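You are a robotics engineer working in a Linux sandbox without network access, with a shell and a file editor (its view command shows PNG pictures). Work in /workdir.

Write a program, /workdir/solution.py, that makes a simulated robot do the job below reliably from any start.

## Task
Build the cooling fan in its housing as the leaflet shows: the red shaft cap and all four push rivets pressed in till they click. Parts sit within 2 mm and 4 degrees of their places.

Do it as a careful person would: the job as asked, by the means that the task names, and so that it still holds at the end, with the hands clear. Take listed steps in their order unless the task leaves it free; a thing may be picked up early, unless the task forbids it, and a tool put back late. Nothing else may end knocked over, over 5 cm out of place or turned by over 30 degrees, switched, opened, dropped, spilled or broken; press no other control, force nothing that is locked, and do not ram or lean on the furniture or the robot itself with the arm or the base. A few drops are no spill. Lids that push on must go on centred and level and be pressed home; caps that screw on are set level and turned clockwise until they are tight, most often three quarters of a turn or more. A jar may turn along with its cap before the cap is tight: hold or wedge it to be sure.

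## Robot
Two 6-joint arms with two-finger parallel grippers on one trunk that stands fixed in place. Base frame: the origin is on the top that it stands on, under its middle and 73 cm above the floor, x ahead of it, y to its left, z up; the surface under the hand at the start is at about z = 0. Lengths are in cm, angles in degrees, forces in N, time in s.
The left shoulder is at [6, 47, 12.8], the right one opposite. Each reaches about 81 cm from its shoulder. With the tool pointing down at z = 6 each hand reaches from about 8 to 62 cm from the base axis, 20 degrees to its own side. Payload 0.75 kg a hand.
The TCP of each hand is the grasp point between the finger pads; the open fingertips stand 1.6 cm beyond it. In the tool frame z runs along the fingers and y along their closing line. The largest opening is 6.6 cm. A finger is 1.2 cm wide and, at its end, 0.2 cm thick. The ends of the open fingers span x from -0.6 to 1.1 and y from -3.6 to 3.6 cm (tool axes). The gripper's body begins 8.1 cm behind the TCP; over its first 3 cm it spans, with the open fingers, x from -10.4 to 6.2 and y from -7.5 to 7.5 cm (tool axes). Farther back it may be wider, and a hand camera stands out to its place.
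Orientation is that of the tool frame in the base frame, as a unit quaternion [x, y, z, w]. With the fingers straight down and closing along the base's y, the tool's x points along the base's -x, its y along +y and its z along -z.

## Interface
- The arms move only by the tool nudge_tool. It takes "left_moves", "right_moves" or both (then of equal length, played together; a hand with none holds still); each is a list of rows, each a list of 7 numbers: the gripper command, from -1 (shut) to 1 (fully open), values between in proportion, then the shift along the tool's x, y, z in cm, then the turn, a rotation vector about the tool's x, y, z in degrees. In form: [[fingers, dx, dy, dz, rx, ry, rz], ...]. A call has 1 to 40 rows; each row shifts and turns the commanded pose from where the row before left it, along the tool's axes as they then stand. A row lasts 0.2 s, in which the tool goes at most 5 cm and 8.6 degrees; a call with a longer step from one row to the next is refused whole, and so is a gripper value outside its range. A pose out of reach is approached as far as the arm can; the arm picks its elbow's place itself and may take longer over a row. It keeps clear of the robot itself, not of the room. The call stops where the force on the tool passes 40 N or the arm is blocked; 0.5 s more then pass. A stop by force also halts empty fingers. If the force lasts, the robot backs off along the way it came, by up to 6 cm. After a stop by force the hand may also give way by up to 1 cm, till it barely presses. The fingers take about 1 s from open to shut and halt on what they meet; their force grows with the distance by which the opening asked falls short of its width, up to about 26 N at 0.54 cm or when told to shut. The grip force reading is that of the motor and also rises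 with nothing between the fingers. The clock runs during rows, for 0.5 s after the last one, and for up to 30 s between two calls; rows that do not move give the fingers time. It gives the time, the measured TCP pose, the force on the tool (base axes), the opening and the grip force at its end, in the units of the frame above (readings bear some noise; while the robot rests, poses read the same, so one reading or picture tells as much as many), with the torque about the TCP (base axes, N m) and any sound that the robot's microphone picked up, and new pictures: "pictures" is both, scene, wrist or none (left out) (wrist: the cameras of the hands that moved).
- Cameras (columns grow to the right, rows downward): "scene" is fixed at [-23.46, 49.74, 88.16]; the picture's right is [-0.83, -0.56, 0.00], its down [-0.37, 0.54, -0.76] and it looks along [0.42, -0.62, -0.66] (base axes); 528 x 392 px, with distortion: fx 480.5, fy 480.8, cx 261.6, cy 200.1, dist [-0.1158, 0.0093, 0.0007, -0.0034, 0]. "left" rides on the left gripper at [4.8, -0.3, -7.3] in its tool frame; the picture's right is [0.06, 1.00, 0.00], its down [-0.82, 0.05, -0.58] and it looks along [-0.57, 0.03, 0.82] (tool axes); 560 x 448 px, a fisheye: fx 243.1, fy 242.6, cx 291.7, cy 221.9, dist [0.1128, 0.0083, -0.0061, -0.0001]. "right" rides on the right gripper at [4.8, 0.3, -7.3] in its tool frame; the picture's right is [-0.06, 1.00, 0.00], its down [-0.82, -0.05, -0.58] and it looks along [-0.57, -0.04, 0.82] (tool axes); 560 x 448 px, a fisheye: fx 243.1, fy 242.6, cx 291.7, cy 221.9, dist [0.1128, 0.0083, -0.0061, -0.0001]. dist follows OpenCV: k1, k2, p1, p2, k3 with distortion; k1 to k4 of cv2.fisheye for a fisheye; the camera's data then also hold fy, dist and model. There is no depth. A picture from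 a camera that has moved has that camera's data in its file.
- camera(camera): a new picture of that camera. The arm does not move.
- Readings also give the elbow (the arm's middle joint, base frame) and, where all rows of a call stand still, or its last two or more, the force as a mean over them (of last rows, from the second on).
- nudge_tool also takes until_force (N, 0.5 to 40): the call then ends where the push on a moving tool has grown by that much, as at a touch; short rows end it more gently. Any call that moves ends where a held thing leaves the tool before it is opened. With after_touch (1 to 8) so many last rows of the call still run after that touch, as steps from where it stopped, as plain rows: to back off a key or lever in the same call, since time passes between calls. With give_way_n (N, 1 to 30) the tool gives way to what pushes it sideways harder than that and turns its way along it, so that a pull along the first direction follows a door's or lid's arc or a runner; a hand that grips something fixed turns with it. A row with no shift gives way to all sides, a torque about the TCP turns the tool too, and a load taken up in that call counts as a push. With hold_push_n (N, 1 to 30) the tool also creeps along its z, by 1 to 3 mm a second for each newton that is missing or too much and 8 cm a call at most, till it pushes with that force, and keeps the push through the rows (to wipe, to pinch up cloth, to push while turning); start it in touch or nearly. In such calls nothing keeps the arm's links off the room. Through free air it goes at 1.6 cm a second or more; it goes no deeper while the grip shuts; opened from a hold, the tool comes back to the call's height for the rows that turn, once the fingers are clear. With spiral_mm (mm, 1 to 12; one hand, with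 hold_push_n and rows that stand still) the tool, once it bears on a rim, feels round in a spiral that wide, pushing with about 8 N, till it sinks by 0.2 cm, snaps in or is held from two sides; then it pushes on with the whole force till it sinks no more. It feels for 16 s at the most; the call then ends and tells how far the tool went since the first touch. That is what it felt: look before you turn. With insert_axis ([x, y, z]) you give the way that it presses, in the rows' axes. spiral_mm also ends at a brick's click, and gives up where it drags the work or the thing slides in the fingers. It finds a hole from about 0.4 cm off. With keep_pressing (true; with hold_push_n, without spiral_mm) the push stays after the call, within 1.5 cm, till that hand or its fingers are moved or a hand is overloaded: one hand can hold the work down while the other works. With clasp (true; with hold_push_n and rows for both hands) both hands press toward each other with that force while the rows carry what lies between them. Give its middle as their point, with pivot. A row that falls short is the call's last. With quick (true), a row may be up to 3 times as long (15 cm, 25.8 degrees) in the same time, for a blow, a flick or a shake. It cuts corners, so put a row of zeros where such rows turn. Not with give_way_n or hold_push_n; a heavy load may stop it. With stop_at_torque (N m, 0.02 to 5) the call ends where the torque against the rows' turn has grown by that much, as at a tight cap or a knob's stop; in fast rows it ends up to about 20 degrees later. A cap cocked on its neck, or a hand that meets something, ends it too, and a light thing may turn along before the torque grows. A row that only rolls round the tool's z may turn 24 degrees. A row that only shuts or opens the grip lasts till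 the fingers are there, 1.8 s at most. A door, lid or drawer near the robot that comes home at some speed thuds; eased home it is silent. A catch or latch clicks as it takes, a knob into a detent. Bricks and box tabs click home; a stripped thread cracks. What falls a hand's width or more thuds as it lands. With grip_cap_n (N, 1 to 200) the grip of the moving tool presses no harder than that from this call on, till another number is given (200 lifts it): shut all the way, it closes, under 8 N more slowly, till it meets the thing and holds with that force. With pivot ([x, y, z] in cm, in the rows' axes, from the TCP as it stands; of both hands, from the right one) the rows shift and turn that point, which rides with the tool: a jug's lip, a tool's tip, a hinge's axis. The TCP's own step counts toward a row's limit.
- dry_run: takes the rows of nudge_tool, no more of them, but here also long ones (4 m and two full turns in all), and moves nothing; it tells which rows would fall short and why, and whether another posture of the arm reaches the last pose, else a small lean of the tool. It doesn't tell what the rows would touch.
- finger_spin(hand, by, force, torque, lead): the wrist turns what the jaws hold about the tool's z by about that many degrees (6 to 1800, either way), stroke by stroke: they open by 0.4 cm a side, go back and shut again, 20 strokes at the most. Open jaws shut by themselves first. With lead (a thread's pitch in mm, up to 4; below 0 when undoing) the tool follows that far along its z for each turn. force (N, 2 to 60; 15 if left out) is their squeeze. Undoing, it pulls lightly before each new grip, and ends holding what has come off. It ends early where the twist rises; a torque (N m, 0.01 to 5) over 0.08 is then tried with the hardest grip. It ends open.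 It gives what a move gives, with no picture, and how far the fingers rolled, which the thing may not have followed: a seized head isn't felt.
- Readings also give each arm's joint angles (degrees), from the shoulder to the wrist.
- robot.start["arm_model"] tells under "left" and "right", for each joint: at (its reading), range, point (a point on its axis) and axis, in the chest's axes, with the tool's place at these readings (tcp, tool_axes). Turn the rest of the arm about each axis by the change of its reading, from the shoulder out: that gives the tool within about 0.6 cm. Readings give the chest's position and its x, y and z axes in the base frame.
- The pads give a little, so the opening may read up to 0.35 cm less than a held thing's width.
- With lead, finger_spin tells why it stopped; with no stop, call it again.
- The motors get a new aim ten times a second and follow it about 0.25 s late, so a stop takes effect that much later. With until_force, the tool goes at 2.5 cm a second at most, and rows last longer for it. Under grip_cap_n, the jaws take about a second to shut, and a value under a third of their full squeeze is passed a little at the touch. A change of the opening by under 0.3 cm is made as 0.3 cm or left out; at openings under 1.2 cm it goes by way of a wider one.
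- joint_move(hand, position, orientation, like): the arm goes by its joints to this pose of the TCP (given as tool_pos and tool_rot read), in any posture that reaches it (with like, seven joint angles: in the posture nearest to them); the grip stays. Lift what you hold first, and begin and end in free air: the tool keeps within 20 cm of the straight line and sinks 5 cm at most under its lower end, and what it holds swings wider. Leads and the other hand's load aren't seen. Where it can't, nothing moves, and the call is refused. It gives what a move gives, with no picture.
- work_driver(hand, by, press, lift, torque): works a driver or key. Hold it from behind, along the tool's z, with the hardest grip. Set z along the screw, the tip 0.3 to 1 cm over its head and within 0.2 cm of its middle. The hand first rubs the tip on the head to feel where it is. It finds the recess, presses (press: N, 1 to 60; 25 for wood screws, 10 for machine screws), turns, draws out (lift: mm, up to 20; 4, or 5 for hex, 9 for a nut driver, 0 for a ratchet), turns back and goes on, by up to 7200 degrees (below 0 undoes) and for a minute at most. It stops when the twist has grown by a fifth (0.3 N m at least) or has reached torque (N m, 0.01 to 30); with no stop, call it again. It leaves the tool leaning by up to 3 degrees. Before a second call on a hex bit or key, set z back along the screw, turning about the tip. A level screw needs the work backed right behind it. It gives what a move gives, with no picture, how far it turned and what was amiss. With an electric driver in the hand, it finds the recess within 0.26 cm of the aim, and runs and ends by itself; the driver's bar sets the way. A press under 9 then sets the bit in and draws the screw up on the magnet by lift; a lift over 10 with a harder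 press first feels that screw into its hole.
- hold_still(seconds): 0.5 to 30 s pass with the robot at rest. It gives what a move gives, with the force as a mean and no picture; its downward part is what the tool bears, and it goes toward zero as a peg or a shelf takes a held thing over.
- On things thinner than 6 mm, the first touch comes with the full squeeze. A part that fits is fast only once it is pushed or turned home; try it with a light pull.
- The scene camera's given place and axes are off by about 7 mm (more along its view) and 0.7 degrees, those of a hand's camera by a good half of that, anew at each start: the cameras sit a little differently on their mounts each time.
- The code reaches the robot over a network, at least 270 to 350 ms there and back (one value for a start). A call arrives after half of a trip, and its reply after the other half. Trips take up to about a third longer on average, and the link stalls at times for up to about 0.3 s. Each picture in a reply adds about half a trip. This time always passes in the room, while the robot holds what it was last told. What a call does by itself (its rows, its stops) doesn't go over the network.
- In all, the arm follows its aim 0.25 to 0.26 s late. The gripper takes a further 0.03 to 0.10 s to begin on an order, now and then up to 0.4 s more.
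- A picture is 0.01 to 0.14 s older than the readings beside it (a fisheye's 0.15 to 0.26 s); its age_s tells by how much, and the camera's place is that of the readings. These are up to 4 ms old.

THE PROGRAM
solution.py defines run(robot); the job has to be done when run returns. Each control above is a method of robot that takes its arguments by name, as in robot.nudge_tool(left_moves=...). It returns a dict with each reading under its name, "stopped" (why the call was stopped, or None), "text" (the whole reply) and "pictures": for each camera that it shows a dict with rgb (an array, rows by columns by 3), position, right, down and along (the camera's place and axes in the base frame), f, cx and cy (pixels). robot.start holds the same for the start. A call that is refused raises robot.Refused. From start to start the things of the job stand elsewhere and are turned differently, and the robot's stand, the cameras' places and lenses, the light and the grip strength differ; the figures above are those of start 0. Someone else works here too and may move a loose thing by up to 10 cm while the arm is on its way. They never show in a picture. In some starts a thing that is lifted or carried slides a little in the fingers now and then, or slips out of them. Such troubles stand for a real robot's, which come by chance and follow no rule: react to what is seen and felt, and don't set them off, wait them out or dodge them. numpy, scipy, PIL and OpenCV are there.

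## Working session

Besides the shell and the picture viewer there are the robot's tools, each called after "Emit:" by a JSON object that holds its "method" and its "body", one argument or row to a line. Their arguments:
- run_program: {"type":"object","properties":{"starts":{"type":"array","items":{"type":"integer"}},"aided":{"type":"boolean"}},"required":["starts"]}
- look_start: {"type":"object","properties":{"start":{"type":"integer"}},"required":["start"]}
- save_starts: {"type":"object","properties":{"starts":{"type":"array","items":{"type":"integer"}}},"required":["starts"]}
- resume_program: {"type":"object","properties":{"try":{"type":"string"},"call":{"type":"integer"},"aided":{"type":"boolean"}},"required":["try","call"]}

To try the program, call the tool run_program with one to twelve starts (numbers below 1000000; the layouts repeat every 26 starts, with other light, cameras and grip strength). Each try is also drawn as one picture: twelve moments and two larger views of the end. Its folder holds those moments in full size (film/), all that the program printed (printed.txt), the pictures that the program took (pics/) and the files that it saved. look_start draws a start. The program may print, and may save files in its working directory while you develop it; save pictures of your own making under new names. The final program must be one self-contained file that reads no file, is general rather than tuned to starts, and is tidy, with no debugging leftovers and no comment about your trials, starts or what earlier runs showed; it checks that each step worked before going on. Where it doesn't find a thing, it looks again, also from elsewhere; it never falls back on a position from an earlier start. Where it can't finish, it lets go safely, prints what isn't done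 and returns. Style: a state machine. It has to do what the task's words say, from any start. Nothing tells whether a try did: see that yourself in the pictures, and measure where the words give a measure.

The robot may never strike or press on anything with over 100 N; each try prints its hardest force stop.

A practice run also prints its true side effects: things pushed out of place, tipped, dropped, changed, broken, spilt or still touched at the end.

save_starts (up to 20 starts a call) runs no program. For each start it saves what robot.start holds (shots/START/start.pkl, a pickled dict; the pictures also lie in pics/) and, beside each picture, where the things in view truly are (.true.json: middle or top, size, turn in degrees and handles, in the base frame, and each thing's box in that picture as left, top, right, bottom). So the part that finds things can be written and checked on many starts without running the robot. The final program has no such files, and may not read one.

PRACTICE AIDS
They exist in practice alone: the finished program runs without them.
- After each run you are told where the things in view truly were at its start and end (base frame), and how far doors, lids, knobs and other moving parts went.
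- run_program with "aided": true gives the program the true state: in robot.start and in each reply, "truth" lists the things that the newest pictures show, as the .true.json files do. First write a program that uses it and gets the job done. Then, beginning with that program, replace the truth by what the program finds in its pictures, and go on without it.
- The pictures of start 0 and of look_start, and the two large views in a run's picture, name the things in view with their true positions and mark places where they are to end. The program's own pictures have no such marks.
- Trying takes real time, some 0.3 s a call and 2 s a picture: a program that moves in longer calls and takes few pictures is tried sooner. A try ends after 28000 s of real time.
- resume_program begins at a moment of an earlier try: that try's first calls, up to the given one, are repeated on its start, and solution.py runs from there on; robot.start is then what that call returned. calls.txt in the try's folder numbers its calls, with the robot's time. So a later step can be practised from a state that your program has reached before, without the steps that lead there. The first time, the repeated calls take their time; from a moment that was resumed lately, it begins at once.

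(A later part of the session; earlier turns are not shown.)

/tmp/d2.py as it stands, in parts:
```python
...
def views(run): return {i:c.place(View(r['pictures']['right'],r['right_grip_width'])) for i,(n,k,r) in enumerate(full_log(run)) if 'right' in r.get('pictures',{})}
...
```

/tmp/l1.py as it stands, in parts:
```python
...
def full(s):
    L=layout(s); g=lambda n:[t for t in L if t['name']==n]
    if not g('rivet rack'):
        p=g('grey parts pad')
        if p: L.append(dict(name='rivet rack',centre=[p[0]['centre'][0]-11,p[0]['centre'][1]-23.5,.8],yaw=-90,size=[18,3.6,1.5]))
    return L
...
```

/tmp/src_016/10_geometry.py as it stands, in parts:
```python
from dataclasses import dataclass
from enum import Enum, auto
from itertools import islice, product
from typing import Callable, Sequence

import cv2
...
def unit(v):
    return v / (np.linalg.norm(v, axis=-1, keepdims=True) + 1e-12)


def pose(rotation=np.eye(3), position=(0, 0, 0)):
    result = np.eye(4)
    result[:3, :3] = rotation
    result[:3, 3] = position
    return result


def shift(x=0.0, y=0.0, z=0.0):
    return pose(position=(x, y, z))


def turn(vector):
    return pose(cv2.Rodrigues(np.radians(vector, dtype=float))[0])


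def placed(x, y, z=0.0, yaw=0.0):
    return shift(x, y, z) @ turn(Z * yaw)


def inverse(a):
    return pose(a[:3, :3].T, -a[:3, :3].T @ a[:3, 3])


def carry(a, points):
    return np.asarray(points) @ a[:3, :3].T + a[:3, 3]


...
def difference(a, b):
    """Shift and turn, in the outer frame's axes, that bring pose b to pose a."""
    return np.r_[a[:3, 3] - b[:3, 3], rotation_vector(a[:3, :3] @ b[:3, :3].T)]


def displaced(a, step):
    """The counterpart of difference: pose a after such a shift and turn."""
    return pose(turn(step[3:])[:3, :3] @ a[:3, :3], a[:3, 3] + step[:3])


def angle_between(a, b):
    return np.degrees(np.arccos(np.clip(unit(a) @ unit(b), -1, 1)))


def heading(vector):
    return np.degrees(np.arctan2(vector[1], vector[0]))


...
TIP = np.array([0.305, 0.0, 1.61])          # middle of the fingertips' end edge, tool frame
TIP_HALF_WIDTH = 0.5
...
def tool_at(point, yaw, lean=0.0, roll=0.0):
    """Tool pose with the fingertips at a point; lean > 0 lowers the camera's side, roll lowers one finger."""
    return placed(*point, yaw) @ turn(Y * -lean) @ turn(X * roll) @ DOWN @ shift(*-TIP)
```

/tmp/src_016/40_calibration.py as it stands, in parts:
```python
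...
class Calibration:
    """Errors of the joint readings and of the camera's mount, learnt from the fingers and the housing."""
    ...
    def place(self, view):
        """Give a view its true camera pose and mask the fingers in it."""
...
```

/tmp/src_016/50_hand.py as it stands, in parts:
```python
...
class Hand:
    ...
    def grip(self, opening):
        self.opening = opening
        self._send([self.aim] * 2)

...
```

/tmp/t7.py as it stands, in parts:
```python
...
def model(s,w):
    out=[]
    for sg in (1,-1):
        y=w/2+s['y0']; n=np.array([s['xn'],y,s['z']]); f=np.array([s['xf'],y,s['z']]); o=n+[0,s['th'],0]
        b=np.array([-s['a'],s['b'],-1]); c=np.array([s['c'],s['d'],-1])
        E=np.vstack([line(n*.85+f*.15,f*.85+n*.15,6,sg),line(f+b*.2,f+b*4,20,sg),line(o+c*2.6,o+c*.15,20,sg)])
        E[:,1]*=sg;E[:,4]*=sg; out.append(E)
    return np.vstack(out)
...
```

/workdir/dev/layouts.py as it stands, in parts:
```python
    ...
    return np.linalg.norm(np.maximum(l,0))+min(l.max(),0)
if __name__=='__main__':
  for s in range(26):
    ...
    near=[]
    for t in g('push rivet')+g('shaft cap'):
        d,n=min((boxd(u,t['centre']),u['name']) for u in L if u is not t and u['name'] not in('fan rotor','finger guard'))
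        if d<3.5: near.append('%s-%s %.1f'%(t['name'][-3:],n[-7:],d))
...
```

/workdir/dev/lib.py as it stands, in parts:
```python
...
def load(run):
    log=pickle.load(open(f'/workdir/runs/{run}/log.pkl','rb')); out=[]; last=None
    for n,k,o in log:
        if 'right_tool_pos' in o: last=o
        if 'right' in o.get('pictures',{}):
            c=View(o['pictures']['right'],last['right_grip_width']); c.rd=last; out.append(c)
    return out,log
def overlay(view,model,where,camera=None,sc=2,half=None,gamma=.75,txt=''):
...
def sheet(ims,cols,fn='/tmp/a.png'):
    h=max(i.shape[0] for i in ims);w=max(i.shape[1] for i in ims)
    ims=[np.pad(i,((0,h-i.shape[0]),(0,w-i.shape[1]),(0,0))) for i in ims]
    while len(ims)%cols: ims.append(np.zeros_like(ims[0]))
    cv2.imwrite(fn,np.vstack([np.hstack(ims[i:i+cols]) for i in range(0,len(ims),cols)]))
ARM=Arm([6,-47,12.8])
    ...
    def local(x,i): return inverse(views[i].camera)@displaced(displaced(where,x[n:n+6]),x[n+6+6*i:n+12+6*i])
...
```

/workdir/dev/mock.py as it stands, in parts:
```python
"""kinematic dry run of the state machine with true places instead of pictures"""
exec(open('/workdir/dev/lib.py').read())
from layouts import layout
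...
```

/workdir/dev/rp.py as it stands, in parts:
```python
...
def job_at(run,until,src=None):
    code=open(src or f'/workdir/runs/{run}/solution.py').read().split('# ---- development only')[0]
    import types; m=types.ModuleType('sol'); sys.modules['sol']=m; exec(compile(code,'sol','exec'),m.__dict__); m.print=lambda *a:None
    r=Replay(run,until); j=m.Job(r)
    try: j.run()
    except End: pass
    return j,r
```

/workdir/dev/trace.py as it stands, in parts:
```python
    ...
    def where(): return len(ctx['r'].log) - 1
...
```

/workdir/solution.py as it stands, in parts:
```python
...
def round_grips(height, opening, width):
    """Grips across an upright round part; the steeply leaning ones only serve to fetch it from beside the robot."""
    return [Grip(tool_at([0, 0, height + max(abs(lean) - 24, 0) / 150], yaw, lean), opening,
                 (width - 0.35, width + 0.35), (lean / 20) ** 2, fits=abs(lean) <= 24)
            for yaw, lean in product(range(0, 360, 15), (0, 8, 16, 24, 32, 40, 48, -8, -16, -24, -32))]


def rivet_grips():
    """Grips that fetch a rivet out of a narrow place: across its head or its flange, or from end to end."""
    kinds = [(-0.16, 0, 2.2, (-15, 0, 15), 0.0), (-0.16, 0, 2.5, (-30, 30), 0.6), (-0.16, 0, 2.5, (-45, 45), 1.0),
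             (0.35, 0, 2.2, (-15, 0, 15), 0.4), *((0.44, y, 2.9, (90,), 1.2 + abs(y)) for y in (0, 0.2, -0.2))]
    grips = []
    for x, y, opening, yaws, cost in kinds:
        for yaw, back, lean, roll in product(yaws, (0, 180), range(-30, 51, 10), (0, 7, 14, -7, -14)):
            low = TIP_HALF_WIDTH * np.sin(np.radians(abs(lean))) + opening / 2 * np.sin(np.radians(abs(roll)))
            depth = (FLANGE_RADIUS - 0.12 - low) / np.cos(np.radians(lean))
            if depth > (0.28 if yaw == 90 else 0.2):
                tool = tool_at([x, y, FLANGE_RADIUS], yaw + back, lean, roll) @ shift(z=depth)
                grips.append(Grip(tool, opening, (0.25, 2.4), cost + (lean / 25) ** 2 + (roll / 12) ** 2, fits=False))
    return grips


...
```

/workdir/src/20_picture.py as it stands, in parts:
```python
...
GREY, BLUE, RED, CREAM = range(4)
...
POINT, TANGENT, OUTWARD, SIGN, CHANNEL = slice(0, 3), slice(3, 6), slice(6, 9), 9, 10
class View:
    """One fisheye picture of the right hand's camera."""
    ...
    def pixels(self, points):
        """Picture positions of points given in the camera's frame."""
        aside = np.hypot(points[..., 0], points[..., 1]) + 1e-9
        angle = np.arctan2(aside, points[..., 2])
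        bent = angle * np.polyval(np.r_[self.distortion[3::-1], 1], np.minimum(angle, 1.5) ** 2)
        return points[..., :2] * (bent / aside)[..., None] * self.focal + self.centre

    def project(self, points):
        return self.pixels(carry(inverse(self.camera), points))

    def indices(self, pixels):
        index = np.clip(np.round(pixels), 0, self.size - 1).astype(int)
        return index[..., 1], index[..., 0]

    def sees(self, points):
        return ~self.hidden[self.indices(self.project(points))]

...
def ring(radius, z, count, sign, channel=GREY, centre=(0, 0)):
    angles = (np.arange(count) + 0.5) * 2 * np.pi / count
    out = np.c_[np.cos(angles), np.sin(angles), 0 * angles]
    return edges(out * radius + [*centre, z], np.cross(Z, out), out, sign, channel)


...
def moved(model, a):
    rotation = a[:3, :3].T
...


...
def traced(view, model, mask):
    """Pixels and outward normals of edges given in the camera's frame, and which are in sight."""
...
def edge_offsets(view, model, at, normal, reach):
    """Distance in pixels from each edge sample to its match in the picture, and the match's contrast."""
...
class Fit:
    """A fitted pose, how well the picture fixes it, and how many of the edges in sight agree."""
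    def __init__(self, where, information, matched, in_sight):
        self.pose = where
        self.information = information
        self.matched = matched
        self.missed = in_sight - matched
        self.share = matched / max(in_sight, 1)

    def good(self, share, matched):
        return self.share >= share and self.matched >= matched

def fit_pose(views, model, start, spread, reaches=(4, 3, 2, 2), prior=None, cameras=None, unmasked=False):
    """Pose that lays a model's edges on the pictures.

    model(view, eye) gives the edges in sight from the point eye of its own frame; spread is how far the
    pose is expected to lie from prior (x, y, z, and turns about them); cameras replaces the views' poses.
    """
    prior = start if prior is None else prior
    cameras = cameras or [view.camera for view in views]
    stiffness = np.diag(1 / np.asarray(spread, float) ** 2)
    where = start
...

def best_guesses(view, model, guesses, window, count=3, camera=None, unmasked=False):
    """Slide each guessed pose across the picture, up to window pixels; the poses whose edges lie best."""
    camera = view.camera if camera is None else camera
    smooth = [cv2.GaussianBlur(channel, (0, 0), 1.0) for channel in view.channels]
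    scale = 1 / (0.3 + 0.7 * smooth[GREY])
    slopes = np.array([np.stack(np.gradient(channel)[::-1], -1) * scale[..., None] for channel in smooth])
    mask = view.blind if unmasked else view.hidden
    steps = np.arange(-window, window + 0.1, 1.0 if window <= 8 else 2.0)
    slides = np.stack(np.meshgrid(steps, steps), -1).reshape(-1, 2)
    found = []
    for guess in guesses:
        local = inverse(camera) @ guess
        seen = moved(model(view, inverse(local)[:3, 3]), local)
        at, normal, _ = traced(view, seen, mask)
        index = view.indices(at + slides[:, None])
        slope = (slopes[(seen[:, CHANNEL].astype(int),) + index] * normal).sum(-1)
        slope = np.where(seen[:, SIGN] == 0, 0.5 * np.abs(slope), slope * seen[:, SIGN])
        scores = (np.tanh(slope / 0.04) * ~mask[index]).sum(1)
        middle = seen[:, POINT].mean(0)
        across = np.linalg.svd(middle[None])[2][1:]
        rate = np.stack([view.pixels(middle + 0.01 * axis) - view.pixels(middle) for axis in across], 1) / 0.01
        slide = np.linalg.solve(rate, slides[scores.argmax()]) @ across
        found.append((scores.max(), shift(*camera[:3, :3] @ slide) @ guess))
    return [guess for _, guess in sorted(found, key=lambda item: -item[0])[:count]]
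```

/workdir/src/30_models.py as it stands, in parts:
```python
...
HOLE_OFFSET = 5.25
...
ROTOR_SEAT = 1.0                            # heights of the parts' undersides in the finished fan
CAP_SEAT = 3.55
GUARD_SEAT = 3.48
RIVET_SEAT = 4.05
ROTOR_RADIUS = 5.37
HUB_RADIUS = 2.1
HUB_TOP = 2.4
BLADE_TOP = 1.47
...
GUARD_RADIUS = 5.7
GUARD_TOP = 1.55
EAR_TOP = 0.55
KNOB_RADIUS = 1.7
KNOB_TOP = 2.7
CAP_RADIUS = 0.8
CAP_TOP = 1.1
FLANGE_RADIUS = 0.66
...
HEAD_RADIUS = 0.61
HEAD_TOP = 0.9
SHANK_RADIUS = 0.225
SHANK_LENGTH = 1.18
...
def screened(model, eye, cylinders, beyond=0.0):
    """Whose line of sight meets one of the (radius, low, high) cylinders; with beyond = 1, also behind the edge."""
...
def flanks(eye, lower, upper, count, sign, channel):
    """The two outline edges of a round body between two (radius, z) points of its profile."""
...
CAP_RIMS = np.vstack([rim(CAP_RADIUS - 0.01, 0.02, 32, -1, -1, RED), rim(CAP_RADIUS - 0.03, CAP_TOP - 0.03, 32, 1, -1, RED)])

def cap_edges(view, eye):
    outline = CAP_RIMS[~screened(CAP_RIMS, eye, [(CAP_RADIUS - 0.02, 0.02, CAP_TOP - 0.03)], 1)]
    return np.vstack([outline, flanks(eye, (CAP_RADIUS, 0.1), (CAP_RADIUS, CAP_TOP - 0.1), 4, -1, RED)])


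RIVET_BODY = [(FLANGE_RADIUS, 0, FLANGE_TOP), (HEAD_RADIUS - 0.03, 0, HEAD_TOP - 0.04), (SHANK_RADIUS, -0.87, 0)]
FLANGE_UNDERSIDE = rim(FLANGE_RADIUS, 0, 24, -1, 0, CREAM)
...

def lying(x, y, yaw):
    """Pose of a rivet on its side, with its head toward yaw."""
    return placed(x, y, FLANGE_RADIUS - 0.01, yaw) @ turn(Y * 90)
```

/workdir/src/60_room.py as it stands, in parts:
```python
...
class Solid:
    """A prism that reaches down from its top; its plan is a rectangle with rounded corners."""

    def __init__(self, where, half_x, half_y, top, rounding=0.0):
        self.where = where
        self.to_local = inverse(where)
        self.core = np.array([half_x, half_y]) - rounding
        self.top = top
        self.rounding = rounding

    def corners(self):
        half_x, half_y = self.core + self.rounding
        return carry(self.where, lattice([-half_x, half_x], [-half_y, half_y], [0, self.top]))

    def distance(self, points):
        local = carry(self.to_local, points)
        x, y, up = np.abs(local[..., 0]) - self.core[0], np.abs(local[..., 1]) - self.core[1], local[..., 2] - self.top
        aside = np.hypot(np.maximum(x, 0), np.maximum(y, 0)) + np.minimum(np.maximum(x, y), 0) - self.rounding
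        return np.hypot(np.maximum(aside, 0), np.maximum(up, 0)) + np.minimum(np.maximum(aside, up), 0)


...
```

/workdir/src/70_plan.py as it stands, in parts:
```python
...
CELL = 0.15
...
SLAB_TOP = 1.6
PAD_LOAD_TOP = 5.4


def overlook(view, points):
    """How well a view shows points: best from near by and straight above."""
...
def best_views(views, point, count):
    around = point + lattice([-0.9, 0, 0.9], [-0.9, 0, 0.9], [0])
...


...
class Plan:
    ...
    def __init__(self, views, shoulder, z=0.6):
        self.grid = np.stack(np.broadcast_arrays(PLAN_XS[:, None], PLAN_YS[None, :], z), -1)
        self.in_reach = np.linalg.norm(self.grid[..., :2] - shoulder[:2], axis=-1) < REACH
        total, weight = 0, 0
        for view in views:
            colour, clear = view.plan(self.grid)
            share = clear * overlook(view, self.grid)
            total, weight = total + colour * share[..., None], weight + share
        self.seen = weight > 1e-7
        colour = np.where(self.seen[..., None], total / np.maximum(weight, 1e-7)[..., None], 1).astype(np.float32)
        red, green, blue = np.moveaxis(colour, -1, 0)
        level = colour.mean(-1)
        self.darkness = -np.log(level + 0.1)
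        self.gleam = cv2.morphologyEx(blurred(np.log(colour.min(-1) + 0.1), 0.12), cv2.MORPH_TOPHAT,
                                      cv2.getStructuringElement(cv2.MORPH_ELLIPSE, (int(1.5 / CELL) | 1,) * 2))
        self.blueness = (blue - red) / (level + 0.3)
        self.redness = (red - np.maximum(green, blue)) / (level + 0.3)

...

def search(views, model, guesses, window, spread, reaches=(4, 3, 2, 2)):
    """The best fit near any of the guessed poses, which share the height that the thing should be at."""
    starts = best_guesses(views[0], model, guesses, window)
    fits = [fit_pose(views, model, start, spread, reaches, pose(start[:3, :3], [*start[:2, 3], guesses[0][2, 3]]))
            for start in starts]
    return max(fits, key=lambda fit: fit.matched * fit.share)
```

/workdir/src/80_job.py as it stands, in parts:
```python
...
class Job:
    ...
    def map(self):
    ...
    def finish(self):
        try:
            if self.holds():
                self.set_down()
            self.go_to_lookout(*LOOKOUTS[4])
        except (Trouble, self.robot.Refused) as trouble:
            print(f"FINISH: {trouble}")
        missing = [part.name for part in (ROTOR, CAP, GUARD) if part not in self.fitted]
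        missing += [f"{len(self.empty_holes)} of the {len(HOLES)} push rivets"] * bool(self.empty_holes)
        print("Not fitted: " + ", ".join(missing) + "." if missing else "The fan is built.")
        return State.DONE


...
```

View /tmp/a.png

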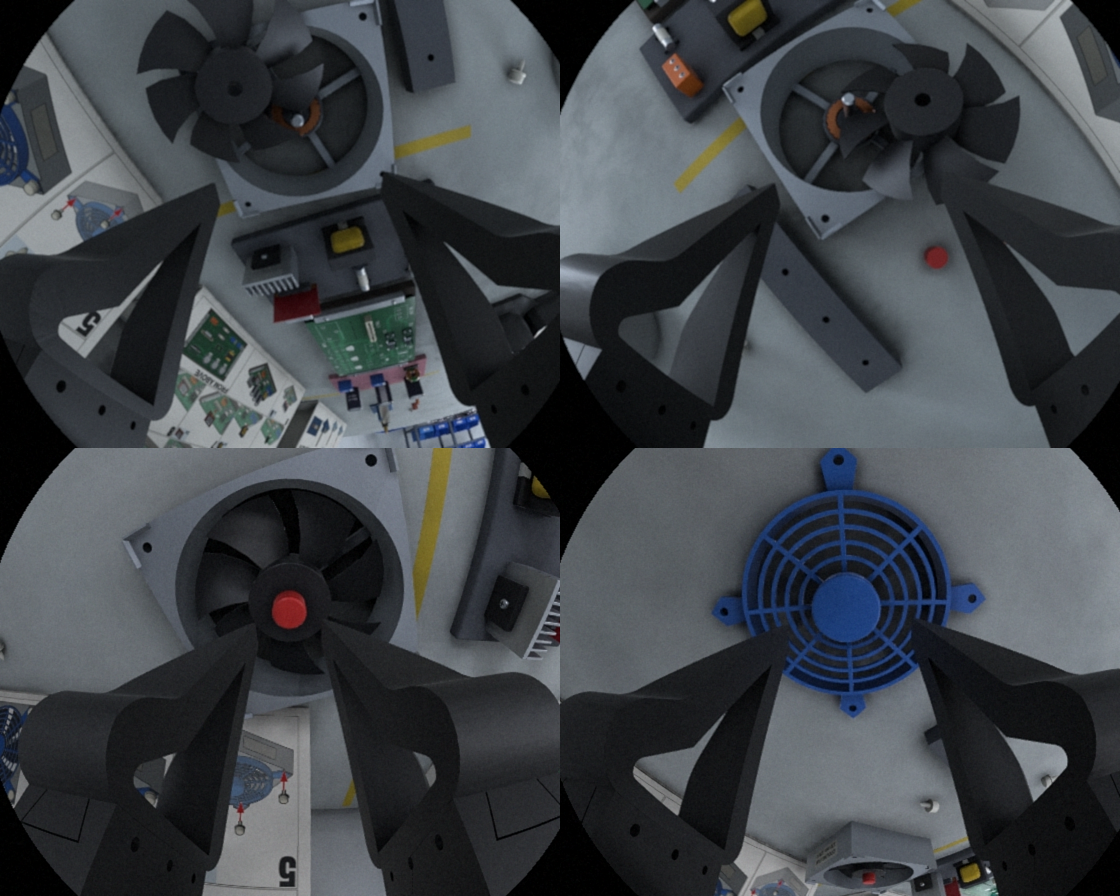

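```bash
cd /workdir; rm -rf /tmp/src_018; cp -r src /tmp/src_018
python - <<'E'
import re
def sub(fn, a, b, n=1):
    s=open(fn).read(); assert s.count(a)>=1,(fn,a); open(fn,'w').write(s.replace(a,b) if n==0 else s.replace(a,b,n))
sub('src/10_geometry.py','from dataclasses import dataclass\nfrom enum import Enum, auto\nfrom itertools import islice, product\nfrom typing import Callable, Sequence\n',
 'from collections import deque\nfrom dataclasses import dataclass, replace\nfrom enum import Enum, auto\nfrom functools import cached_property\nfrom itertools import islice, product\nfrom typing import Callable, Optional, Sequence\n')
sub('src/20_picture.py','''        across = np.linalg.svd(middle[None])[2][1:]
        rate = np.stack([view.pixels(middle + 0.01 * axis) - view.pixels(middle) for axis in across], 1) / 0.01
        slide = np.linalg.solve(rate, slides[scores.argmax()]) @ across
        found.append((scores.max(), shift(*camera[:3, :3] @ slide) @ guess))''',
'''        rate = np.stack([view.pixels(middle + 0.01 * axis) - view.pixels(middle) for axis in camera[:2, :3]], 1) / 0.01
        found.append((scores.max(), shift(*np.linalg.solve(rate, slides[scores.argmax()])) @ guess))''')
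sub('src/20_picture.py','"""Slide each guessed pose across the picture, up to window pixels; the poses whose edges lie best."""','"""Slide each guessed pose along x and y, by up to window pixels; the poses whose edges lie best."""')
sub('src/20_picture.py','''        self.share = matched / max(in_sight, 1)
''','''        self.share = matched / max(in_sight, 1)
        self.merit = matched * self.share
''')
sub('src/30_models.py','''

def lying(x, y, yaw):
    """Pose of a rivet on its side, with its head toward yaw."""
    return placed(x, y, FLANGE_RADIUS - 0.01, yaw) @ turn(Y * 90)
''','')
sub('src/30_models.py','''

def cap_edges(view, eye):
    outline = CAP_RIMS[~screened(CAP_RIMS, eye, [(CAP_RADIUS - 0.02, 0.02, CAP_TOP - 0.03)], 1)]
    return np.vstack([outline, flanks(eye, (CAP_RADIUS, 0.1), (CAP_RADIUS, CAP_TOP - 0.1), 4, -1, RED)])
''','''CAP_BORE = ring(0.3, 0, 12, 1, RED)


def cap_edges(view, eye):
    outline = CAP_RIMS[~screened(CAP_RIMS, eye, [(CAP_RADIUS - 0.02, 0.02, CAP_TOP - 0.03)], 1)]
    sides = flanks(eye, (CAP_RADIUS, 0.1), (CAP_RADIUS, CAP_TOP - 0.1), 4, -1, RED)
    return np.vstack([outline, sides, CAP_BORE] if unit(eye)[2] < -0.3 else [outline, sides])
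''')
sub('src/60_room.py','''    """A prism that reaches down from its top; its plan is a rectangle with rounded corners."""

    def __init__(self, where, half_x, half_y, top, rounding=0.0):''','''    """A prism that reaches down from its top; its plan is a rectangle with rounded corners, and maybe a bore."""

    def __init__(self, where, half_x, half_y, top, rounding=0.0, bore=None):''')
sub('src/60_room.py','''        self.rounding = rounding
''','''        self.rounding = rounding
        self.bore = bore
''')
sub('src/60_room.py','''        return np.hypot(np.maximum(aside, 0), np.maximum(up, 0))''','''        if self.bore is not None:
            aside = np.maximum(aside, self.bore - np.hypot(local[..., 0], local[..., 1]))
        return np.hypot(np.maximum(aside, 0), np.maximum(up, 0))''')
s=open('src/70_plan.py').read()
s=s[:s.index('def search(')]+'''def search(views, model, guesses, window, spread, reaches=(4, 3, 2, 2), count=3):
    """The best fit near any of the guessed poses."""
    starts = best_guesses(views[0], model, guesses, window, count)
    return max((fit_pose(views, model, start, spread, reaches) for start in starts), key=lambda fit: fit.merit)


def in_sight(view, point, solids):
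    """Whether neither the fingers nor the solids that the point lies clear of hide it."""
    ray = np.linspace(point, view.camera[:3, 3], 60)
    return view.sees(point) and all(solid.distance(ray).min() > 0 for solid in solids if solid.distance(point) > 0)


def sweep(views, mark, centre, count):
    """The points in space near a centre round which the views best show a level ring (radius, sign, channel)."""
    radius, sign, channel = mark
    steps = np.arange(-SWEEP_RADIUS - radius, SWEEP_RADIUS + radius, CELL)
    grid = np.stack(np.meshgrid(centre[0] + steps, centre[1] + steps, SWEEP_HEIGHTS, indexing="ij"), -1)
    votes, voters = 0, 0
    for view in views:
        index = view.indices(view.project(grid))
        image = view.channels[channel] / ndimage.gaussian_filter(0.3 + 0.7 * view.channels[GREY], 3)
        image, clear = ndimage.gaussian_filter(image, 1)[index], ~view.hidden[index]
        slope_x, slope_y = np.gradient(ndimage.gaussian_filter(image, (0.6, 0.6, 0)), axis=(0, 1))
        for x, y, _ in ring(1, 0, 16, 0)[:, POINT].tolist():
            across, along = slope_x * x + slope_y * y, slope_x * y - slope_y * x
            vote = (sign * across if sign else np.abs(across) - np.abs(along)) / np.hypot(np.hypot(across, along), 0.04)
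            back = -round(radius * x / CELL), -round(radius * y / CELL)
            votes, voters = votes + np.roll(vote * clear, back, (0, 1)), voters + np.roll(clear, back, (0, 1))
    score = votes / (voters + 24)
    best = score.max(2)
    peaks = np.argwhere(best == ndimage.maximum_filter(best, int(1.6 / CELL)))
    peaks = sorted(map(tuple, peaks), key=lambda peak: -best[peak])[:count]
    return [grid[peak][score[peak].argmax()] for peak in peaks]
'''
s=s.replace('PAD_LOAD_TOP = 5.4\n','PAD_LOAD_TOP = 5.4\nSWEEP_RADIUS = 11.0\nSWEEP_HEIGHTS = np.arange(0.6, 8.3, 0.35)\n')
open('src/70_plan.py','w').write(s)
E
cat > src/75_parts.py <<'E'


# ---------------------------------------------------------------------------
# The loose parts: how each is recognised, held and fitted
# ---------------------------------------------------------------------------

ANY_WIDTH = (0.25, 2.4)
LEANS = range(-30, 51, 10)


@dataclass(frozen=True, eq=False)
class Grip:
    tool: np.ndarray                    # the tool's pose
    opening: float
    widths: tuple                       # between which the fingers read when they hold the part
    cost: float = 0.0
    fits: bool = True                   # whether the part can be put into the fan in this grip
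    lie: Optional[np.ndarray] = None    # the pose in which it lays the part down, if that is not its rest

    def at(self, frame):
        return replace(self, tool=frame @ self.tool)


@dataclass(frozen=True, eq=False)
class Part:
    name: str
    edges: Callable                     # its edge model
    body: tuple                         # (x, y, radius, low, high) of the cylinders that stand for it
    middle: float                       # the height on its axis by which it is tracked
    tilts: tuple                        # in which it can lie on the table; the first is its rest
    spins: Sequence                     # turns about its axis that look different
    spot: tuple                         # the plan's feature that sets it off, its radius and that of its surround
    mark: tuple                         # (radius, sign, channel) of an outline round its middle
    grips: Sequence                     # for the part at rest over the origin
    held_edges: Callable                # what is seen of it in the hand
    play: tuple                         # how far it may lie from where it is expected in the hand
    seated_edges: Callable              # what is seen of it in the fan
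    seat: float                         # the height of its underside in the finished fan
    seat_turns: Sequence                # the turns in which it fits there
    lifts: tuple                        # heights over the seat at which it is lined up
    steps: tuple                        # heights over the seat by which it is let down
    slack: float                        # the height over the seat under which it has gone in
    release: float                      # the opening that lets go of it in the fan
    small: bool = False                 # the small parts tumble when they fall, and click when they are home

    @cached_property
    def cylinders(self):
        return [np.vstack([ring(radius, z, 24, 0, centre=(x, y))[:, POINT] for z in ends])
                for x, y, radius, *ends in self.body]

    @cached_property
    def outline(self):
        return np.vstack(self.cylinders)

    @cached_property
    def rest(self):
        return self.lying(self.tilts[0])

    def lying(self, tilt):
        """Its pose on the plane z = 0, with its middle over the origin and its top tilted toward -x."""
        tilted = turn(Y * -tilt) @ shift(z=-self.middle)
        return shift(z=-carry(tilted, self.outline)[:, 2].min()) @ tilted

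    def poses(self, tilt):
        """The ways in which it can lie like that, turned about the vertical and about its own axis."""
        directions = range(0, 360, 15 if self.small else 45) if 0 < tilt < 180 else (0,)
        lie = self.lying(tilt)
        return [turn(Z * direction) @ lie @ turn(Z * spin) for direction, spin in product(directions, self.spins)]


def round_grips(height, opening, width):
    """Grips across an upright round part; the steeply leaning ones only serve to fetch it from beside the robot."""
    return [Grip(tool_at([0, 0, height + max(abs(lean) - 24, 0) / 150], yaw, lean), opening,
                 (width - 0.35, width + 0.35), (lean / 20) ** 2, fits=abs(lean) <= 24)
            for yaw, lean in product(range(0, 360, 15), (0, 8, 16, 24, 32, 40, 48, -8, -16, -24, -32))]


def tip_depth(height, opening, lean, roll=0):
    """How far the fingertips can go beyond a point at this height without touching the ground."""
    low = TIP_HALF_WIDTH * np.sin(np.radians(abs(lean))) + opening / 2 * np.sin(np.radians(abs(roll)))
    return (height - 0.12 - low) / np.cos(np.radians(lean))


def rivet_grips():
    """Grips that fetch a rivet out of a narrow place: across its head or its flange, or from end to end."""
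    kinds = [(0, 0, 2.2, (-15, 0, 15), 0.0), (0, 0, 2.5, (-30, 30), 0.6), (0, 0, 2.5, (-45, 45), 1.0),
             (0.5, 0, 2.2, (-15, 0, 15), 0.4), *((0.59, y, 2.9, (90,), 1.2 + abs(y)) for y in (0, 0.2, -0.2))]
    grips = []
    for x, y, opening, yaws, cost in kinds:
        for yaw, back, lean, roll in product(yaws, (0, 180), LEANS, (0, 7, 14, -7, -14)):
            depth = tip_depth(FLANGE_RADIUS, opening, lean, roll)
            if depth > (0.28 if yaw == 90 else 0.2):
                tool = tool_at([x, y, FLANGE_RADIUS], yaw + back, lean, roll) @ shift(z=depth)
                grips.append(Grip(tool, opening, ANY_WIDTH, cost + (lean / 25) ** 2 + (roll / 12) ** 2, fits=False))
    return grips


def righting_grips(part, tilt):
    """Grips across a small part that has tumbled; by leaning the other way the hand lays it nearer to its rest."""
    lying, opening = part.lying(tilt), part.grips[0].opening
    middle = carry(lying, Z * part.middle)
    tips = TIP + np.outer([-1, 1], X * TIP_HALF_WIDTH) + 0.12 * Z
    grips = []
    for yaw, lean in product(range(0, 360, 15), LEANS):
        beyond = shift(z=min(tip_depth(middle[2], opening, lean), 0.35))
        tool = tool_at(middle, yaw, lean) @ beyond
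        held = inverse(tool) @ lying
        if abs(held[1, 2]) > 0.3:
            continue
        lays = [tool_at([0, 0, 0], 0, other) @ beyond for other in LEANS]
        costs = [(angle_between((lay @ held)[:3, 2], Z) - part.tilts[0]) ** 2 / 900 + (other / 50) ** 2
                 for lay, other in zip(lays, LEANS)]
        lay = lays[np.argmin(costs)]
        lowest = carry(lay, np.vstack([carry(held, part.outline), tips]))[:, 2].min()
        lie = placed(0, 0, -lowest, -heading(-(lay @ held)[:3, 2])) @ lay @ held
        cost = min(costs) + (lean / 50) ** 2 + 9 * held[1, 2] ** 2
        grips.append(Grip(tool, opening, ANY_WIDTH, cost, fits=False, lie=lie))
    return grips


LEANING_GRIP = Grip(tool_at([0.07, 0, 0.58], 0, 54), 2.2, (1.0, 1.45))     # from behind a rivet's head
HOLES = [(HOLE_OFFSET * x, HOLE_OFFSET * y) for x, y in product((1, -1), repeat=2)]

ROTOR = Part(
    name="rotor", edges=rotor_edges, body=((0, 0, ROTOR_RADIUS, 0, BLADE_TOP), (0, 0, HUB_RADIUS, 0, HUB_TOP)),
    middle=HUB_TOP, tilts=(0,), spins=range(-25, 26, 5), spot=("darkness", 4.5, 6.5), mark=(HUB_RADIUS, 0, GREY),
    grips=round_grips(1.8, 5.6, 4.08), held_edges=rotor_edges, play=(0.3, 0.1, 0.3, 2, 4, 2),
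    seated_edges=hub_edges, seat=ROTOR_SEAT, seat_turns=range(0, 360, 15),
    lifts=(4.1, 3.6), steps=(3.1, 2.7, 2.2, 1.0, 0.4, 0.0, -0.25), slack=0.45, release=5.2)
CAP = Part(
    name="shaft cap", edges=cap_edges, body=((0, 0, CAP_RADIUS, 0, CAP_TOP),),
    middle=CAP_TOP / 2, tilts=(0, 90, 180), spins=(0,), spot=("redness", 0.7, 1.5), mark=(CAP_RADIUS, -1, RED),
    grips=round_grips(0.35, 2.6, 1.5), held_edges=cap_edges, play=(0.2, 0.1, 0.1, 0.5, 1.5, 0.1),
    seated_edges=cap_edges, seat=CAP_SEAT, seat_turns=range(0, 360, 15),
    lifts=(1.5, 1.05), steps=(0.7, 0.35, 0.1), slack=0.45, release=2.6, small=True)
GUARD = Part(
    name="finger guard", edges=guard_edges,
    body=((0, 0, GUARD_RADIUS, 0, GUARD_TOP), (0, 0, KNOB_RADIUS, 0, KNOB_TOP),
          *((x, y, 1.0, 0, EAR_TOP) for x, y in HOLES)),
    middle=KNOB_TOP, tilts=(0,), spins=range(-44, 45, 4), spot=("blueness", 5.0, 7.5), mark=(KNOB_RADIUS, -1, BLUE),
    grips=round_grips(1.95, 5.0, 3.16), held_edges=guard_edges, play=(0.3, 0.1, 0.3, 2, 4, 2),
    seated_edges=guard_edges, seat=GUARD_SEAT, seat_turns=range(0, 360, 90),
    lifts=(1.8, 1.3), steps=(0.9, 0.6, 0.3, 0.0, -0.3), slack=0.25, release=4.4)
RIVET = Part(
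    name="push rivet", edges=rivet_edges,
    body=((0, 0, FLANGE_RADIUS, 0, HEAD_TOP), (0, 0, SHANK_RADIUS, -SHANK_LENGTH, 0)),
    middle=HEAD_TOP / 2, tilts=(90, 180), spins=(0,), spot=("gleam", 0.5, 1.3), mark=(HEAD_RADIUS, -1, CREAM),
    grips=rivet_grips(), held_edges=head_edges, play=(0.3, 0.2, 0.01, 0.01, 0.01, 0.01),
    seated_edges=head_edges, seat=RIVET_SEAT, seat_turns=range(0, 360, 4),
    lifts=(1.9, 1.5), steps=(1.1, 0.8, 0.5, 0.3), slack=0.85, release=1.9, small=True)
STEPS = [ROTOR, CAP, GUARD] + [RIVET] * len(HOLES)


class Thing:
    """A loose part: flat on the table or, after a fall, in any pose."""

    def __init__(self, part, where, share=1.0):
        self.part = part
        self.share = share
        self.put(where)

    def put(self, where, settle=False):
        """Note its pose; with settle, the pose on the table that it will fall into from there."""
        part, middle = self.part, carry(where, Z * self.part.middle)
        tilt = angle_between(where[:3, 2], Z)
        stable = min(part.tilts, key=lambda other: abs(other - tilt))
        height = middle[2] - carry(part.lying(stable), Z * part.middle)[2]
        self.flat = settle or (height < 0.4 and abs(tilt - stable) < (15 if part.small else 3))
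        self.tilt = stable if self.flat else tilt
        lie = part.lying(self.tilt)
        ground = np.clip(height, -0.12, 0.12) if self.flat else middle[2] - carry(lie, Z * part.middle)[2]
        self.place = placed(*middle[:2], ground, heading(-where[:3, 2] if 0 < self.tilt < 180 else where[:3, 0]))
        self.pose = self.place @ lie if self.flat or part.small else where

    def solids(self):
        found = []
        for cylinder in self.part.cylinders:
            points = carry(inverse(self.place) @ self.pose, cylinder)
            low, high = points.min(0), points.max(0)
            half = (high - low)[:2] / 2
            rounding = half.min() * max(abs(self.pose[2, 2]), 0.3)
            found.append(Solid(self.place @ shift(*low[:2] + half), *half, high[2], rounding))
        return found

    def grips(self):
        if self.part.small and abs(self.tilt - self.part.tilts[0]) > 15:
            return [grip.at(self.place) for grip in righting_grips(self.part, self.tilt)]
        frame = self.pose @ inverse(self.part.rest)
        return [grip.at(frame) for grip in self.part.grips]

    def sight(self, view):
        """Its fit in a view from near by."""
        if self.flat:
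            return locate(self.part, [view], self.place, 16)
        return search([view], self.part.edges, [self.pose], 16, (1, 1, 0.1, 3, 3, 3))


def locate(part, views, place, window):
    """The best fit of a part that lies flat on the table near a place."""
    reaches = (4, 3, 2, 2) if window > 5 else (3, 2, 2)
    fits = [search(views, part.edges, [place @ lie for lie in part.poses(tilt)], window,
                   (1, 1, 0.12, 0.7, 0.7, 12), reaches) for tilt in part.tilts]
    return max(fits, key=lambda fit: fit.merit)


def hunt(part, views, centre, solids):
    """Fits of the parts of one kind that lie near a centre in any pose, the best first."""
    poses = [lie for tilt in (range(0, 181, 20) if part.small else (0, 12, 24, 38)) for lie in part.poses(tilt)]
    poses = [pose(lie[:3, :3]) @ shift(z=-part.middle) for lie in poses]
    fits = []
    for point in sweep(views, part.mark, centre, 10 if part is RIVET else 4):
        clear = [view for view in best_views(views, point, len(views)) if in_sight(view, point, solids)]
        if len(clear) > 1:
            fits.append(search(clear, part.edges, [shift(*point) @ guess for guess in poses], 6 if part.small else 10,
                               (0.5, 0.5, 0.5, 15, 15, 15), (6, 4, 3, 2, 2), 5))
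    return sorted(fits, key=lambda fit: -fit.merit)
E
cat > /tmp/h.py <<'E'
exec(open('/workdir/dev/lib.py').read().replace('[0-8]*','[0-7]*'))
from rp import job_at
import sys
def views_of(run,until,lo,hi):
    j,r=job_at(run,until); c=Calibration(ARM,j.calibration.given_mount); c.mount=j.calibration.mount; c.offsets=j.calibration.offsets
    L=r.log; vs=[c.place(View(L[k][2]['pictures']['right'],L[k][2]['right_grip_width'])) for k in range(lo,hi) if 'right' in L[k][2].get('pictures',{})]
    return vs,j.fan
if __name__=='__main__':
  D={}
  for run,until,lo,hi in (('018_start45',66,110,124),('018_start6',69,171,190),('018_start11',66,37,67),('018_start42',66,37,67)):
    D[run]=views_of(run,until,lo,hi); print(run,len(D[run][0]),D[run][1][:2,3])
  pickle.dump(D,open('/tmp/views.pkl','wb'))
E
grep -n "CIRCLE\|MAP" runs/018_start6/out.txt runs/018_start42/out.txt | head; time python /tmp/h.py
```

```text
runs/018_start6/out.txt:15:37 CIRCLE  t=56
runs/018_start6/out.txt:17:69 MAP  t=156
runs/018_start6/out.txt:36:111 CIRCLE rotor t=222
runs/018_start6/out.txt:37:125 MAP rotor t=266
runs/018_start42/out.txt:15:37 CIRCLE  t=54
runs/018_start42/out.txt:17:68 MAP  t=154
018_start45 4 [30.53 -1.19]
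018_start6 6 [ 38.16 -11.4 ]
018_start11 9 [36.36 -1.87]
018_start42 9 [36.63 -6.24]
real	0m32.820s
user	0m32.134s
sys	0m0.897s
```

```bash
cd /workdir; wc -l src/*.py; ls -la /tmp/views.pkl /tmp/h.py /tmp/src_018 | head; grep -n "def sweep\|def hunt\|def search" src/*.py
cat > /tmp/t.py <<'E'
exec(open('/workdir/dev/lib.py').read().replace('[0-8]*','[0-7]*'))
D=pickle.load(open('/tmp/views.pkl','rb'))
def show(part,run,centre,n=6,k=5):
    vs,fan=D[run]; vs=vs[:n]; t=time.time()
    pts=sweep(vs,part.mark,centre,k); t1=time.time()
    fits=hunt(part,vs,centre,[Solid(fan,6.2,6.2,3.77,bore=5.72)])
    print(run,part.name,'%.1f %.1fs'%(t1-t,time.time()-t1),'peaks',' '.join(str(p.round(1)) for p in pts))
    for f in fits[:k]: print('    ',f.matched,'%.2f'%f.share,carry(f.pose,Z*part.middle),'tilt %.0f'%angle_between(f.pose[:3,2],Z))
    return fits
if __name__=='__main__':
    show(ROTOR,'018_start45',(33,-6)); show(ROTOR,'018_start6',(38,-13)); show(CAP,'018_start45',(30,-6)); show(RIVET,'018_start11',(30,-6)); show(RIVET,'018_start6',(42,-14))
E
python /tmp/t.py; grep "T fan" runs/018_start45/out.txt runs/018_start6/out.txt
```

```text
  150 src/10_geometry.py
  215 src/20_picture.py
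  210 src/30_models.py
   87 src/40_calibration.py
  142 src/50_hand.py
  117 src/60_room.py
  166 src/70_plan.py
  216 src/75_parts.py
  521 src/80_job.py
 1824 total
-rw-r--r-- 1 agent agent       727 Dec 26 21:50 /tmp/h.py
-rw-r--r-- 1 agent agent 231841316 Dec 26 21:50 /tmp/views.pkl

/tmp/src_018:
total 104
drwxr-xr-x 2 agent agent  4096 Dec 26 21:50 .
drwxrwxrwt 7 root  root   4096 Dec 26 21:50 ..
-rw-r--r-- 1 agent agent  5093 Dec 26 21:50 10_geometry.py
-rw-r--r-- 1 agent agent 11129 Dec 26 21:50 20_picture.py
-rw-r--r-- 1 agent agent  9028 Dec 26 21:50 30_models.py
src/70_plan.py:134:def search(views, model, guesses, window, spread, reaches=(4, 3, 2, 2), count=3):
src/70_plan.py:146:def sweep(views, mark, centre, count):
src/75_parts.py:206:def hunt(part, views, centre, solids):
018_start45 rotor 0.6 2.0s peaks [33.3 -4.5  5.5] [27.9  0.4  1.3] [27.  -1.1  4.1] [31.6 -8.3  5.5] [30.6 -1.2  0.6]
     449 0.68 [33.02 -4.48  5.9 ] tilt 18
     164 0.23 [28.35 -0.43  1.26] tilt 26
     161 0.23 [27.48 -0.61  3.97] tilt 40
     103 0.24 [31.23 -7.58  5.36] tilt 23
018_start6 rotor 0.8 2.3s peaks [ 37.4 -11.7   6.2] [ 34.5 -14.2   5.1] [ 38.  -15.1   4.8] [ 25.5 -21.9   2. ] [ 41.3 -13.5   3.8]
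     248 0.53 [ 37.15 -11.95   6.52] tilt 7
     191 0.28 [ 34.52 -14.31   5.08] tilt 23
     179 0.28 [ 36.44 -14.79   4.7 ] tilt 8
     148 0.22 [ 24.96 -21.4    1.95] tilt 30
018_start45 shaft cap 0.4 1.2s peaks [ 28.9 -12.8   1. ] [29.9 -0.5  2. ] [29.2 -0.8  0.6] [23.   4.6  0.6] [19.2  4.6  0.6]
     117 0.56 [22.62  5.09 -0.2 ] tilt 125
     82 0.44 [29.83 -0.51  1.26] tilt 114
     74 0.40 [29.64 -0.5   0.31] tilt 98
     54 0.46 [ 28.87 -13.03   0.46] tilt 68
018_start11 push rivet 0.6 4.2s peaks [24.1 -7.1  1.3] [36.2 -1.9  2.4] [36.2  4.3  3.8] [32.3  2.8  3.8] [29.6  1.3  3.8]
     161 0.58 [24.09 -7.28  0.88] tilt 100
     179 0.45 [36.12 -1.92  2.3 ] tilt 169
     164 0.43 [40.81  1.94  4.07] tilt 162
     171 0.41 [32.43  3.15  3.64] tilt 97
     144 0.43 [36.26  4.34  3.42] tilt 109
018_start6 push rivet 0.6 3.9s peaks [ 46.1 -21.7   1. ] [ 35.3 -13.9   5.5] [ 35.8 -17.2   3.8] [39.7 -9.7  5.8] [ 50.8 -11.5   8.3]
     164 0.50 [32.32 -8.88  4.03] tilt 170
     139 0.51 [53.32 -8.22  3.74] tilt 176
     124 0.50 [ 35.45 -13.73   5.32] tilt 59
     111 0.55 [ 51.52 -26.1    2.23] tilt 143
     119 0.45 [ 46.56 -21.74   0.4 ] tilt 160
runs/018_start45/out.txt:   T fan housing 29.7 -1.2 2.1 -96.0 0 [0.0, 4.2]
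runs/018_start45/out.txt:   T fan rotor 36.4 -15.2 1.2 -91.0 0 [0.0, 2.4]
runs/018_start45/out.txt:   T fan rotor 36.5 -15.3 4.1 -91.0 0 [2.9, 5.3]
runs/018_start45/out.txt:   T fan rotor 32.3 -4.8 4.8 -86.0 18 [1.6, 8.1]
runs/018_start6/out.txt:   T fan housing 37.0 -10.9 2.1 92.0 0 [0.0, 4.2]
runs/018_start6/out.txt:   T fan rotor 35.8 -26.5 1.2 -83.0 0 [0.0, 2.4]
runs/018_start6/out.txt:   T fan rotor 35.5 -26.3 1.2 -81.0 0 [0.0, 2.4]
runs/018_start6/out.txt:   T fan rotor 35.5 -26.2 4.1 -81.0 1 [2.9, 5.4]
runs/018_start6/out.txt:   T fan rotor 36.2 -11.3 5.3 -60.0 4 [3.7, 7.0]
```

```bash
cd /workdir; python - <<'E'
def sub(fn, a, b, n=1):
    s=open(fn).read(); assert s.count(a)>=1,(fn,a); open(fn,'w').write(s.replace(a,b,n))
s=open('src/20_picture.py').read()
a=s.index('def fit_pose('); b=s.index('def best_guesses(')
s=s[:a]+'''def fit_pose(views, model, start, spread, reaches=(4, 3, 2, 2), prior=None, cameras=None, unmasked=False, stray=0.01):
    """Pose that lays a model's edges on the pictures.

    model(view, eye) gives the edges in sight from the point eye of its own frame; spread is how far the
    pose is expected to lie from prior (x, y, z, and turns about them); cameras replaces the views' poses;
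    stray is by how many pixels each picture may disagree with the others.
    """
    prior = start if prior is None else prior
    cameras = cameras or [view.camera for view in views]
    stiffness = np.diag(1 / np.r_[spread, np.full(2 * len(views), stray)] ** 2)
    where, strays = start, np.zeros((len(views), 2))
    for reach in reaches:
        rows, misses, trust = [], [], []
        for view, camera, own, off in zip(views, cameras, np.eye(len(views)), strays):
            local = inverse(camera) @ where
            seen = moved(model(view, inverse(local)[:3, 3]), local)
            at, normal, clear = traced(view, seen, view.blind if unmasked else view.hidden)
            seen, at, normal = seen[clear], at[clear], normal[clear]
            miss, contrast = edge_offsets(view, seen, at + off, normal, reach)
            pull = np.stack([((view.pixels(seen[:, POINT] + 0.01 * axis) - at) * normal).sum(1) / 0.01
                             for axis in (X, Y, Z)], 1) @ camera[:3, :3].T
            lever = carry(camera, seen[:, POINT]) - where[:3, 3]
            rows.append(np.c_[pull, np.radians(np.cross(lever, pull)), np.kron(own, normal)])
            misses.append(miss)
            trust.append(np.clip((contrast - 0.008) / 0.03, 0, 1))
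        rows, misses, trust = np.vstack(rows), np.concatenate(misses), np.concatenate(trust)
        step, drawback = np.zeros(len(stiffness)), stiffness @ np.r_[difference(where, prior), strays.ravel()]
        for scale in (0.6 * reach, 0.4 * reach, 0.3 * reach, 0.3 * reach):
            weights = trust / (1 + ((misses - rows @ step) / scale) ** 2) ** 2 / 0.5
            information = rows.T @ (rows * weights[:, None])
            step = np.linalg.solve(information + stiffness, rows.T @ (weights * misses) - drawback)
        where, strays = displaced(where, step[:6]), strays + step[6:].reshape(-1, 2)
    matched = np.sum((trust > 0.15) & (np.abs(misses - rows @ step) < 0.8))
    return Fit(where, information[:6, :6], int(matched), len(misses))


'''+s[b:]
open('src/20_picture.py','w').write(s)
sub('src/70_plan.py','''def search(views, model, guesses, window, spread, reaches=(4, 3, 2, 2), count=3):
    """The best fit near any of the guessed poses."""
    starts = best_guesses(views[0], model, guesses, window, count)
    return max((fit_pose(views, model, start, spread, reaches) for start in starts), key=lambda fit: fit.merit)
''','''def search(views, model, guesses, window, spread, reaches=(4, 3, 2, 2)):
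    """The best fit near any of the guessed poses."""
    starts = [start for view in views[:3] for start in best_guesses(view, model, guesses, window)]
    fits = [fit_pose(views, model, start, spread, reaches, stray=0.01 if len(views) == 1 else 1.5) for start in starts]
    return max(fits, key=lambda fit: fit.merit)
''')
sub('src/75_parts.py','(6, 4, 3, 2, 2), 5))','(6, 5, 4, 3, 2, 2)))')
E
sed -i 's/    return \[grid\[peak\]/    globals().update(SC=[round(float(best[p]),2) for p in peaks]) #DBG\n&/' src/70_plan.py
sed -i "s/pts=sweep(vs,part.mark,centre,k); t1/pts=sweep(vs,part.mark,centre,k); print(SC); t1/" /tmp/t.py; python /tmp/t.py
```

```text
[0.3, 0.27, 0.25, 0.22, 0.21]
018_start45 rotor 0.6 5.2s peaks [33.3 -4.5  5.5] [27.9  0.4  1.3] [27.  -1.1  4.1] [31.6 -8.3  5.5] [30.6 -1.2  0.6]
     472 0.72 [33.01 -4.47  5.92] tilt 18
     195 0.27 [28.64  0.08  1.37] tilt 24
     187 0.27 [27.64 -0.53  3.86] tilt 40
     101 0.23 [31.2  -7.56  5.41] tilt 22
[0.32, 0.29, 0.23, 0.22, 0.21]
018_start6 rotor 0.9 5.4s peaks [ 37.4 -11.7   6.2] [ 34.5 -14.2   5.1] [ 38.  -15.1   4.8] [ 25.5 -21.9   2. ] [ 41.3 -13.5   3.8]
     345 0.74 [ 37.22 -11.87   6.5 ] tilt 5
     224 0.33 [ 34.51 -15.89   4.47] tilt 38
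     191 0.30 [ 36.36 -14.93   4.78] tilt 6
     170 0.25 [ 24.89 -21.33   1.93] tilt 38
[0.65, 0.39, 0.39, 0.36, 0.33]
018_start45 shaft cap 0.4 2.6s peaks [ 28.9 -12.8   1. ] [29.9 -0.5  2. ] [29.2 -0.8  0.6] [23.   4.6  0.6] [19.2  4.6  0.6]
     144 0.69 [22.51  5.27 -0.38] tilt 125
     92 0.41 [29.75 -0.78  1.47] tilt 146
     80 0.39 [29.58 -0.45  0.61] tilt 97
     58 0.48 [ 28.87 -13.08   0.53] tilt 61
[0.62, 0.51, 0.38, 0.37, 0.36]
018_start11 push rivet 0.6 10.1s peaks [24.1 -7.1  1.3] [36.2 -1.9  2.4] [36.2  4.3  3.8] [32.3  2.8  3.8] [29.6  1.3  3.8]
     181 0.56 [34.32 -5.48  0.84] tilt 149
     206 0.48 [36.45 -1.34  2.36] tilt 94
     160 0.59 [23.96 -7.16  0.87] tilt 84
     172 0.44 [32.59  3.05  3.86] tilt 122
     166 0.43 [40.87  1.93  4.07] tilt 155
[0.63, 0.42, 0.37, 0.35, 0.35]
018_start6 push rivet 0.6 8.9s peaks [ 46.1 -21.7   1. ] [ 35.3 -13.9   5.5] [ 35.8 -17.2   3.8] [39.7 -9.7  5.8] [ 50.8 -11.5   8.3]
     161 0.63 [ 46.37 -21.83   0.6 ] tilt 139
     149 0.65 [ 35.4  -13.82   5.37] tilt 56
     172 0.52 [32.41 -8.78  4.01] tilt 168
     148 0.55 [53.36 -8.15  3.6 ] tilt 177
     146 0.45 [ 40.94 -17.06   4.05] tilt 78
```

```bash
cd /workdir; cat > /tmp/t2.py <<'E'
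__name__='x'; exec(open('/tmp/t.py').read())
ims=[]
for part,run,c,idx in ((CAP,'018_start45',(30,-6),(0,3)),(RIVET,'018_start11',(30,-6),(0,2)),(RIVET,'018_start6',(42,-14),(0,1))):
    fits=show(part,run,c); vs=D[run][0][:6]
    for i in idx:
        row=[cv2.resize(overlay(v,part.edges,fits[i].pose,sc=4,half=22,txt='%.2f'%fits[i].share),(176,176)) for v in vs]
        ims+=row+[np.zeros_like(row[0])]*(6-len(row))
sheet(ims,6)
E
python /tmp/t2.py >/dev/null
```

```text
(no output)
```

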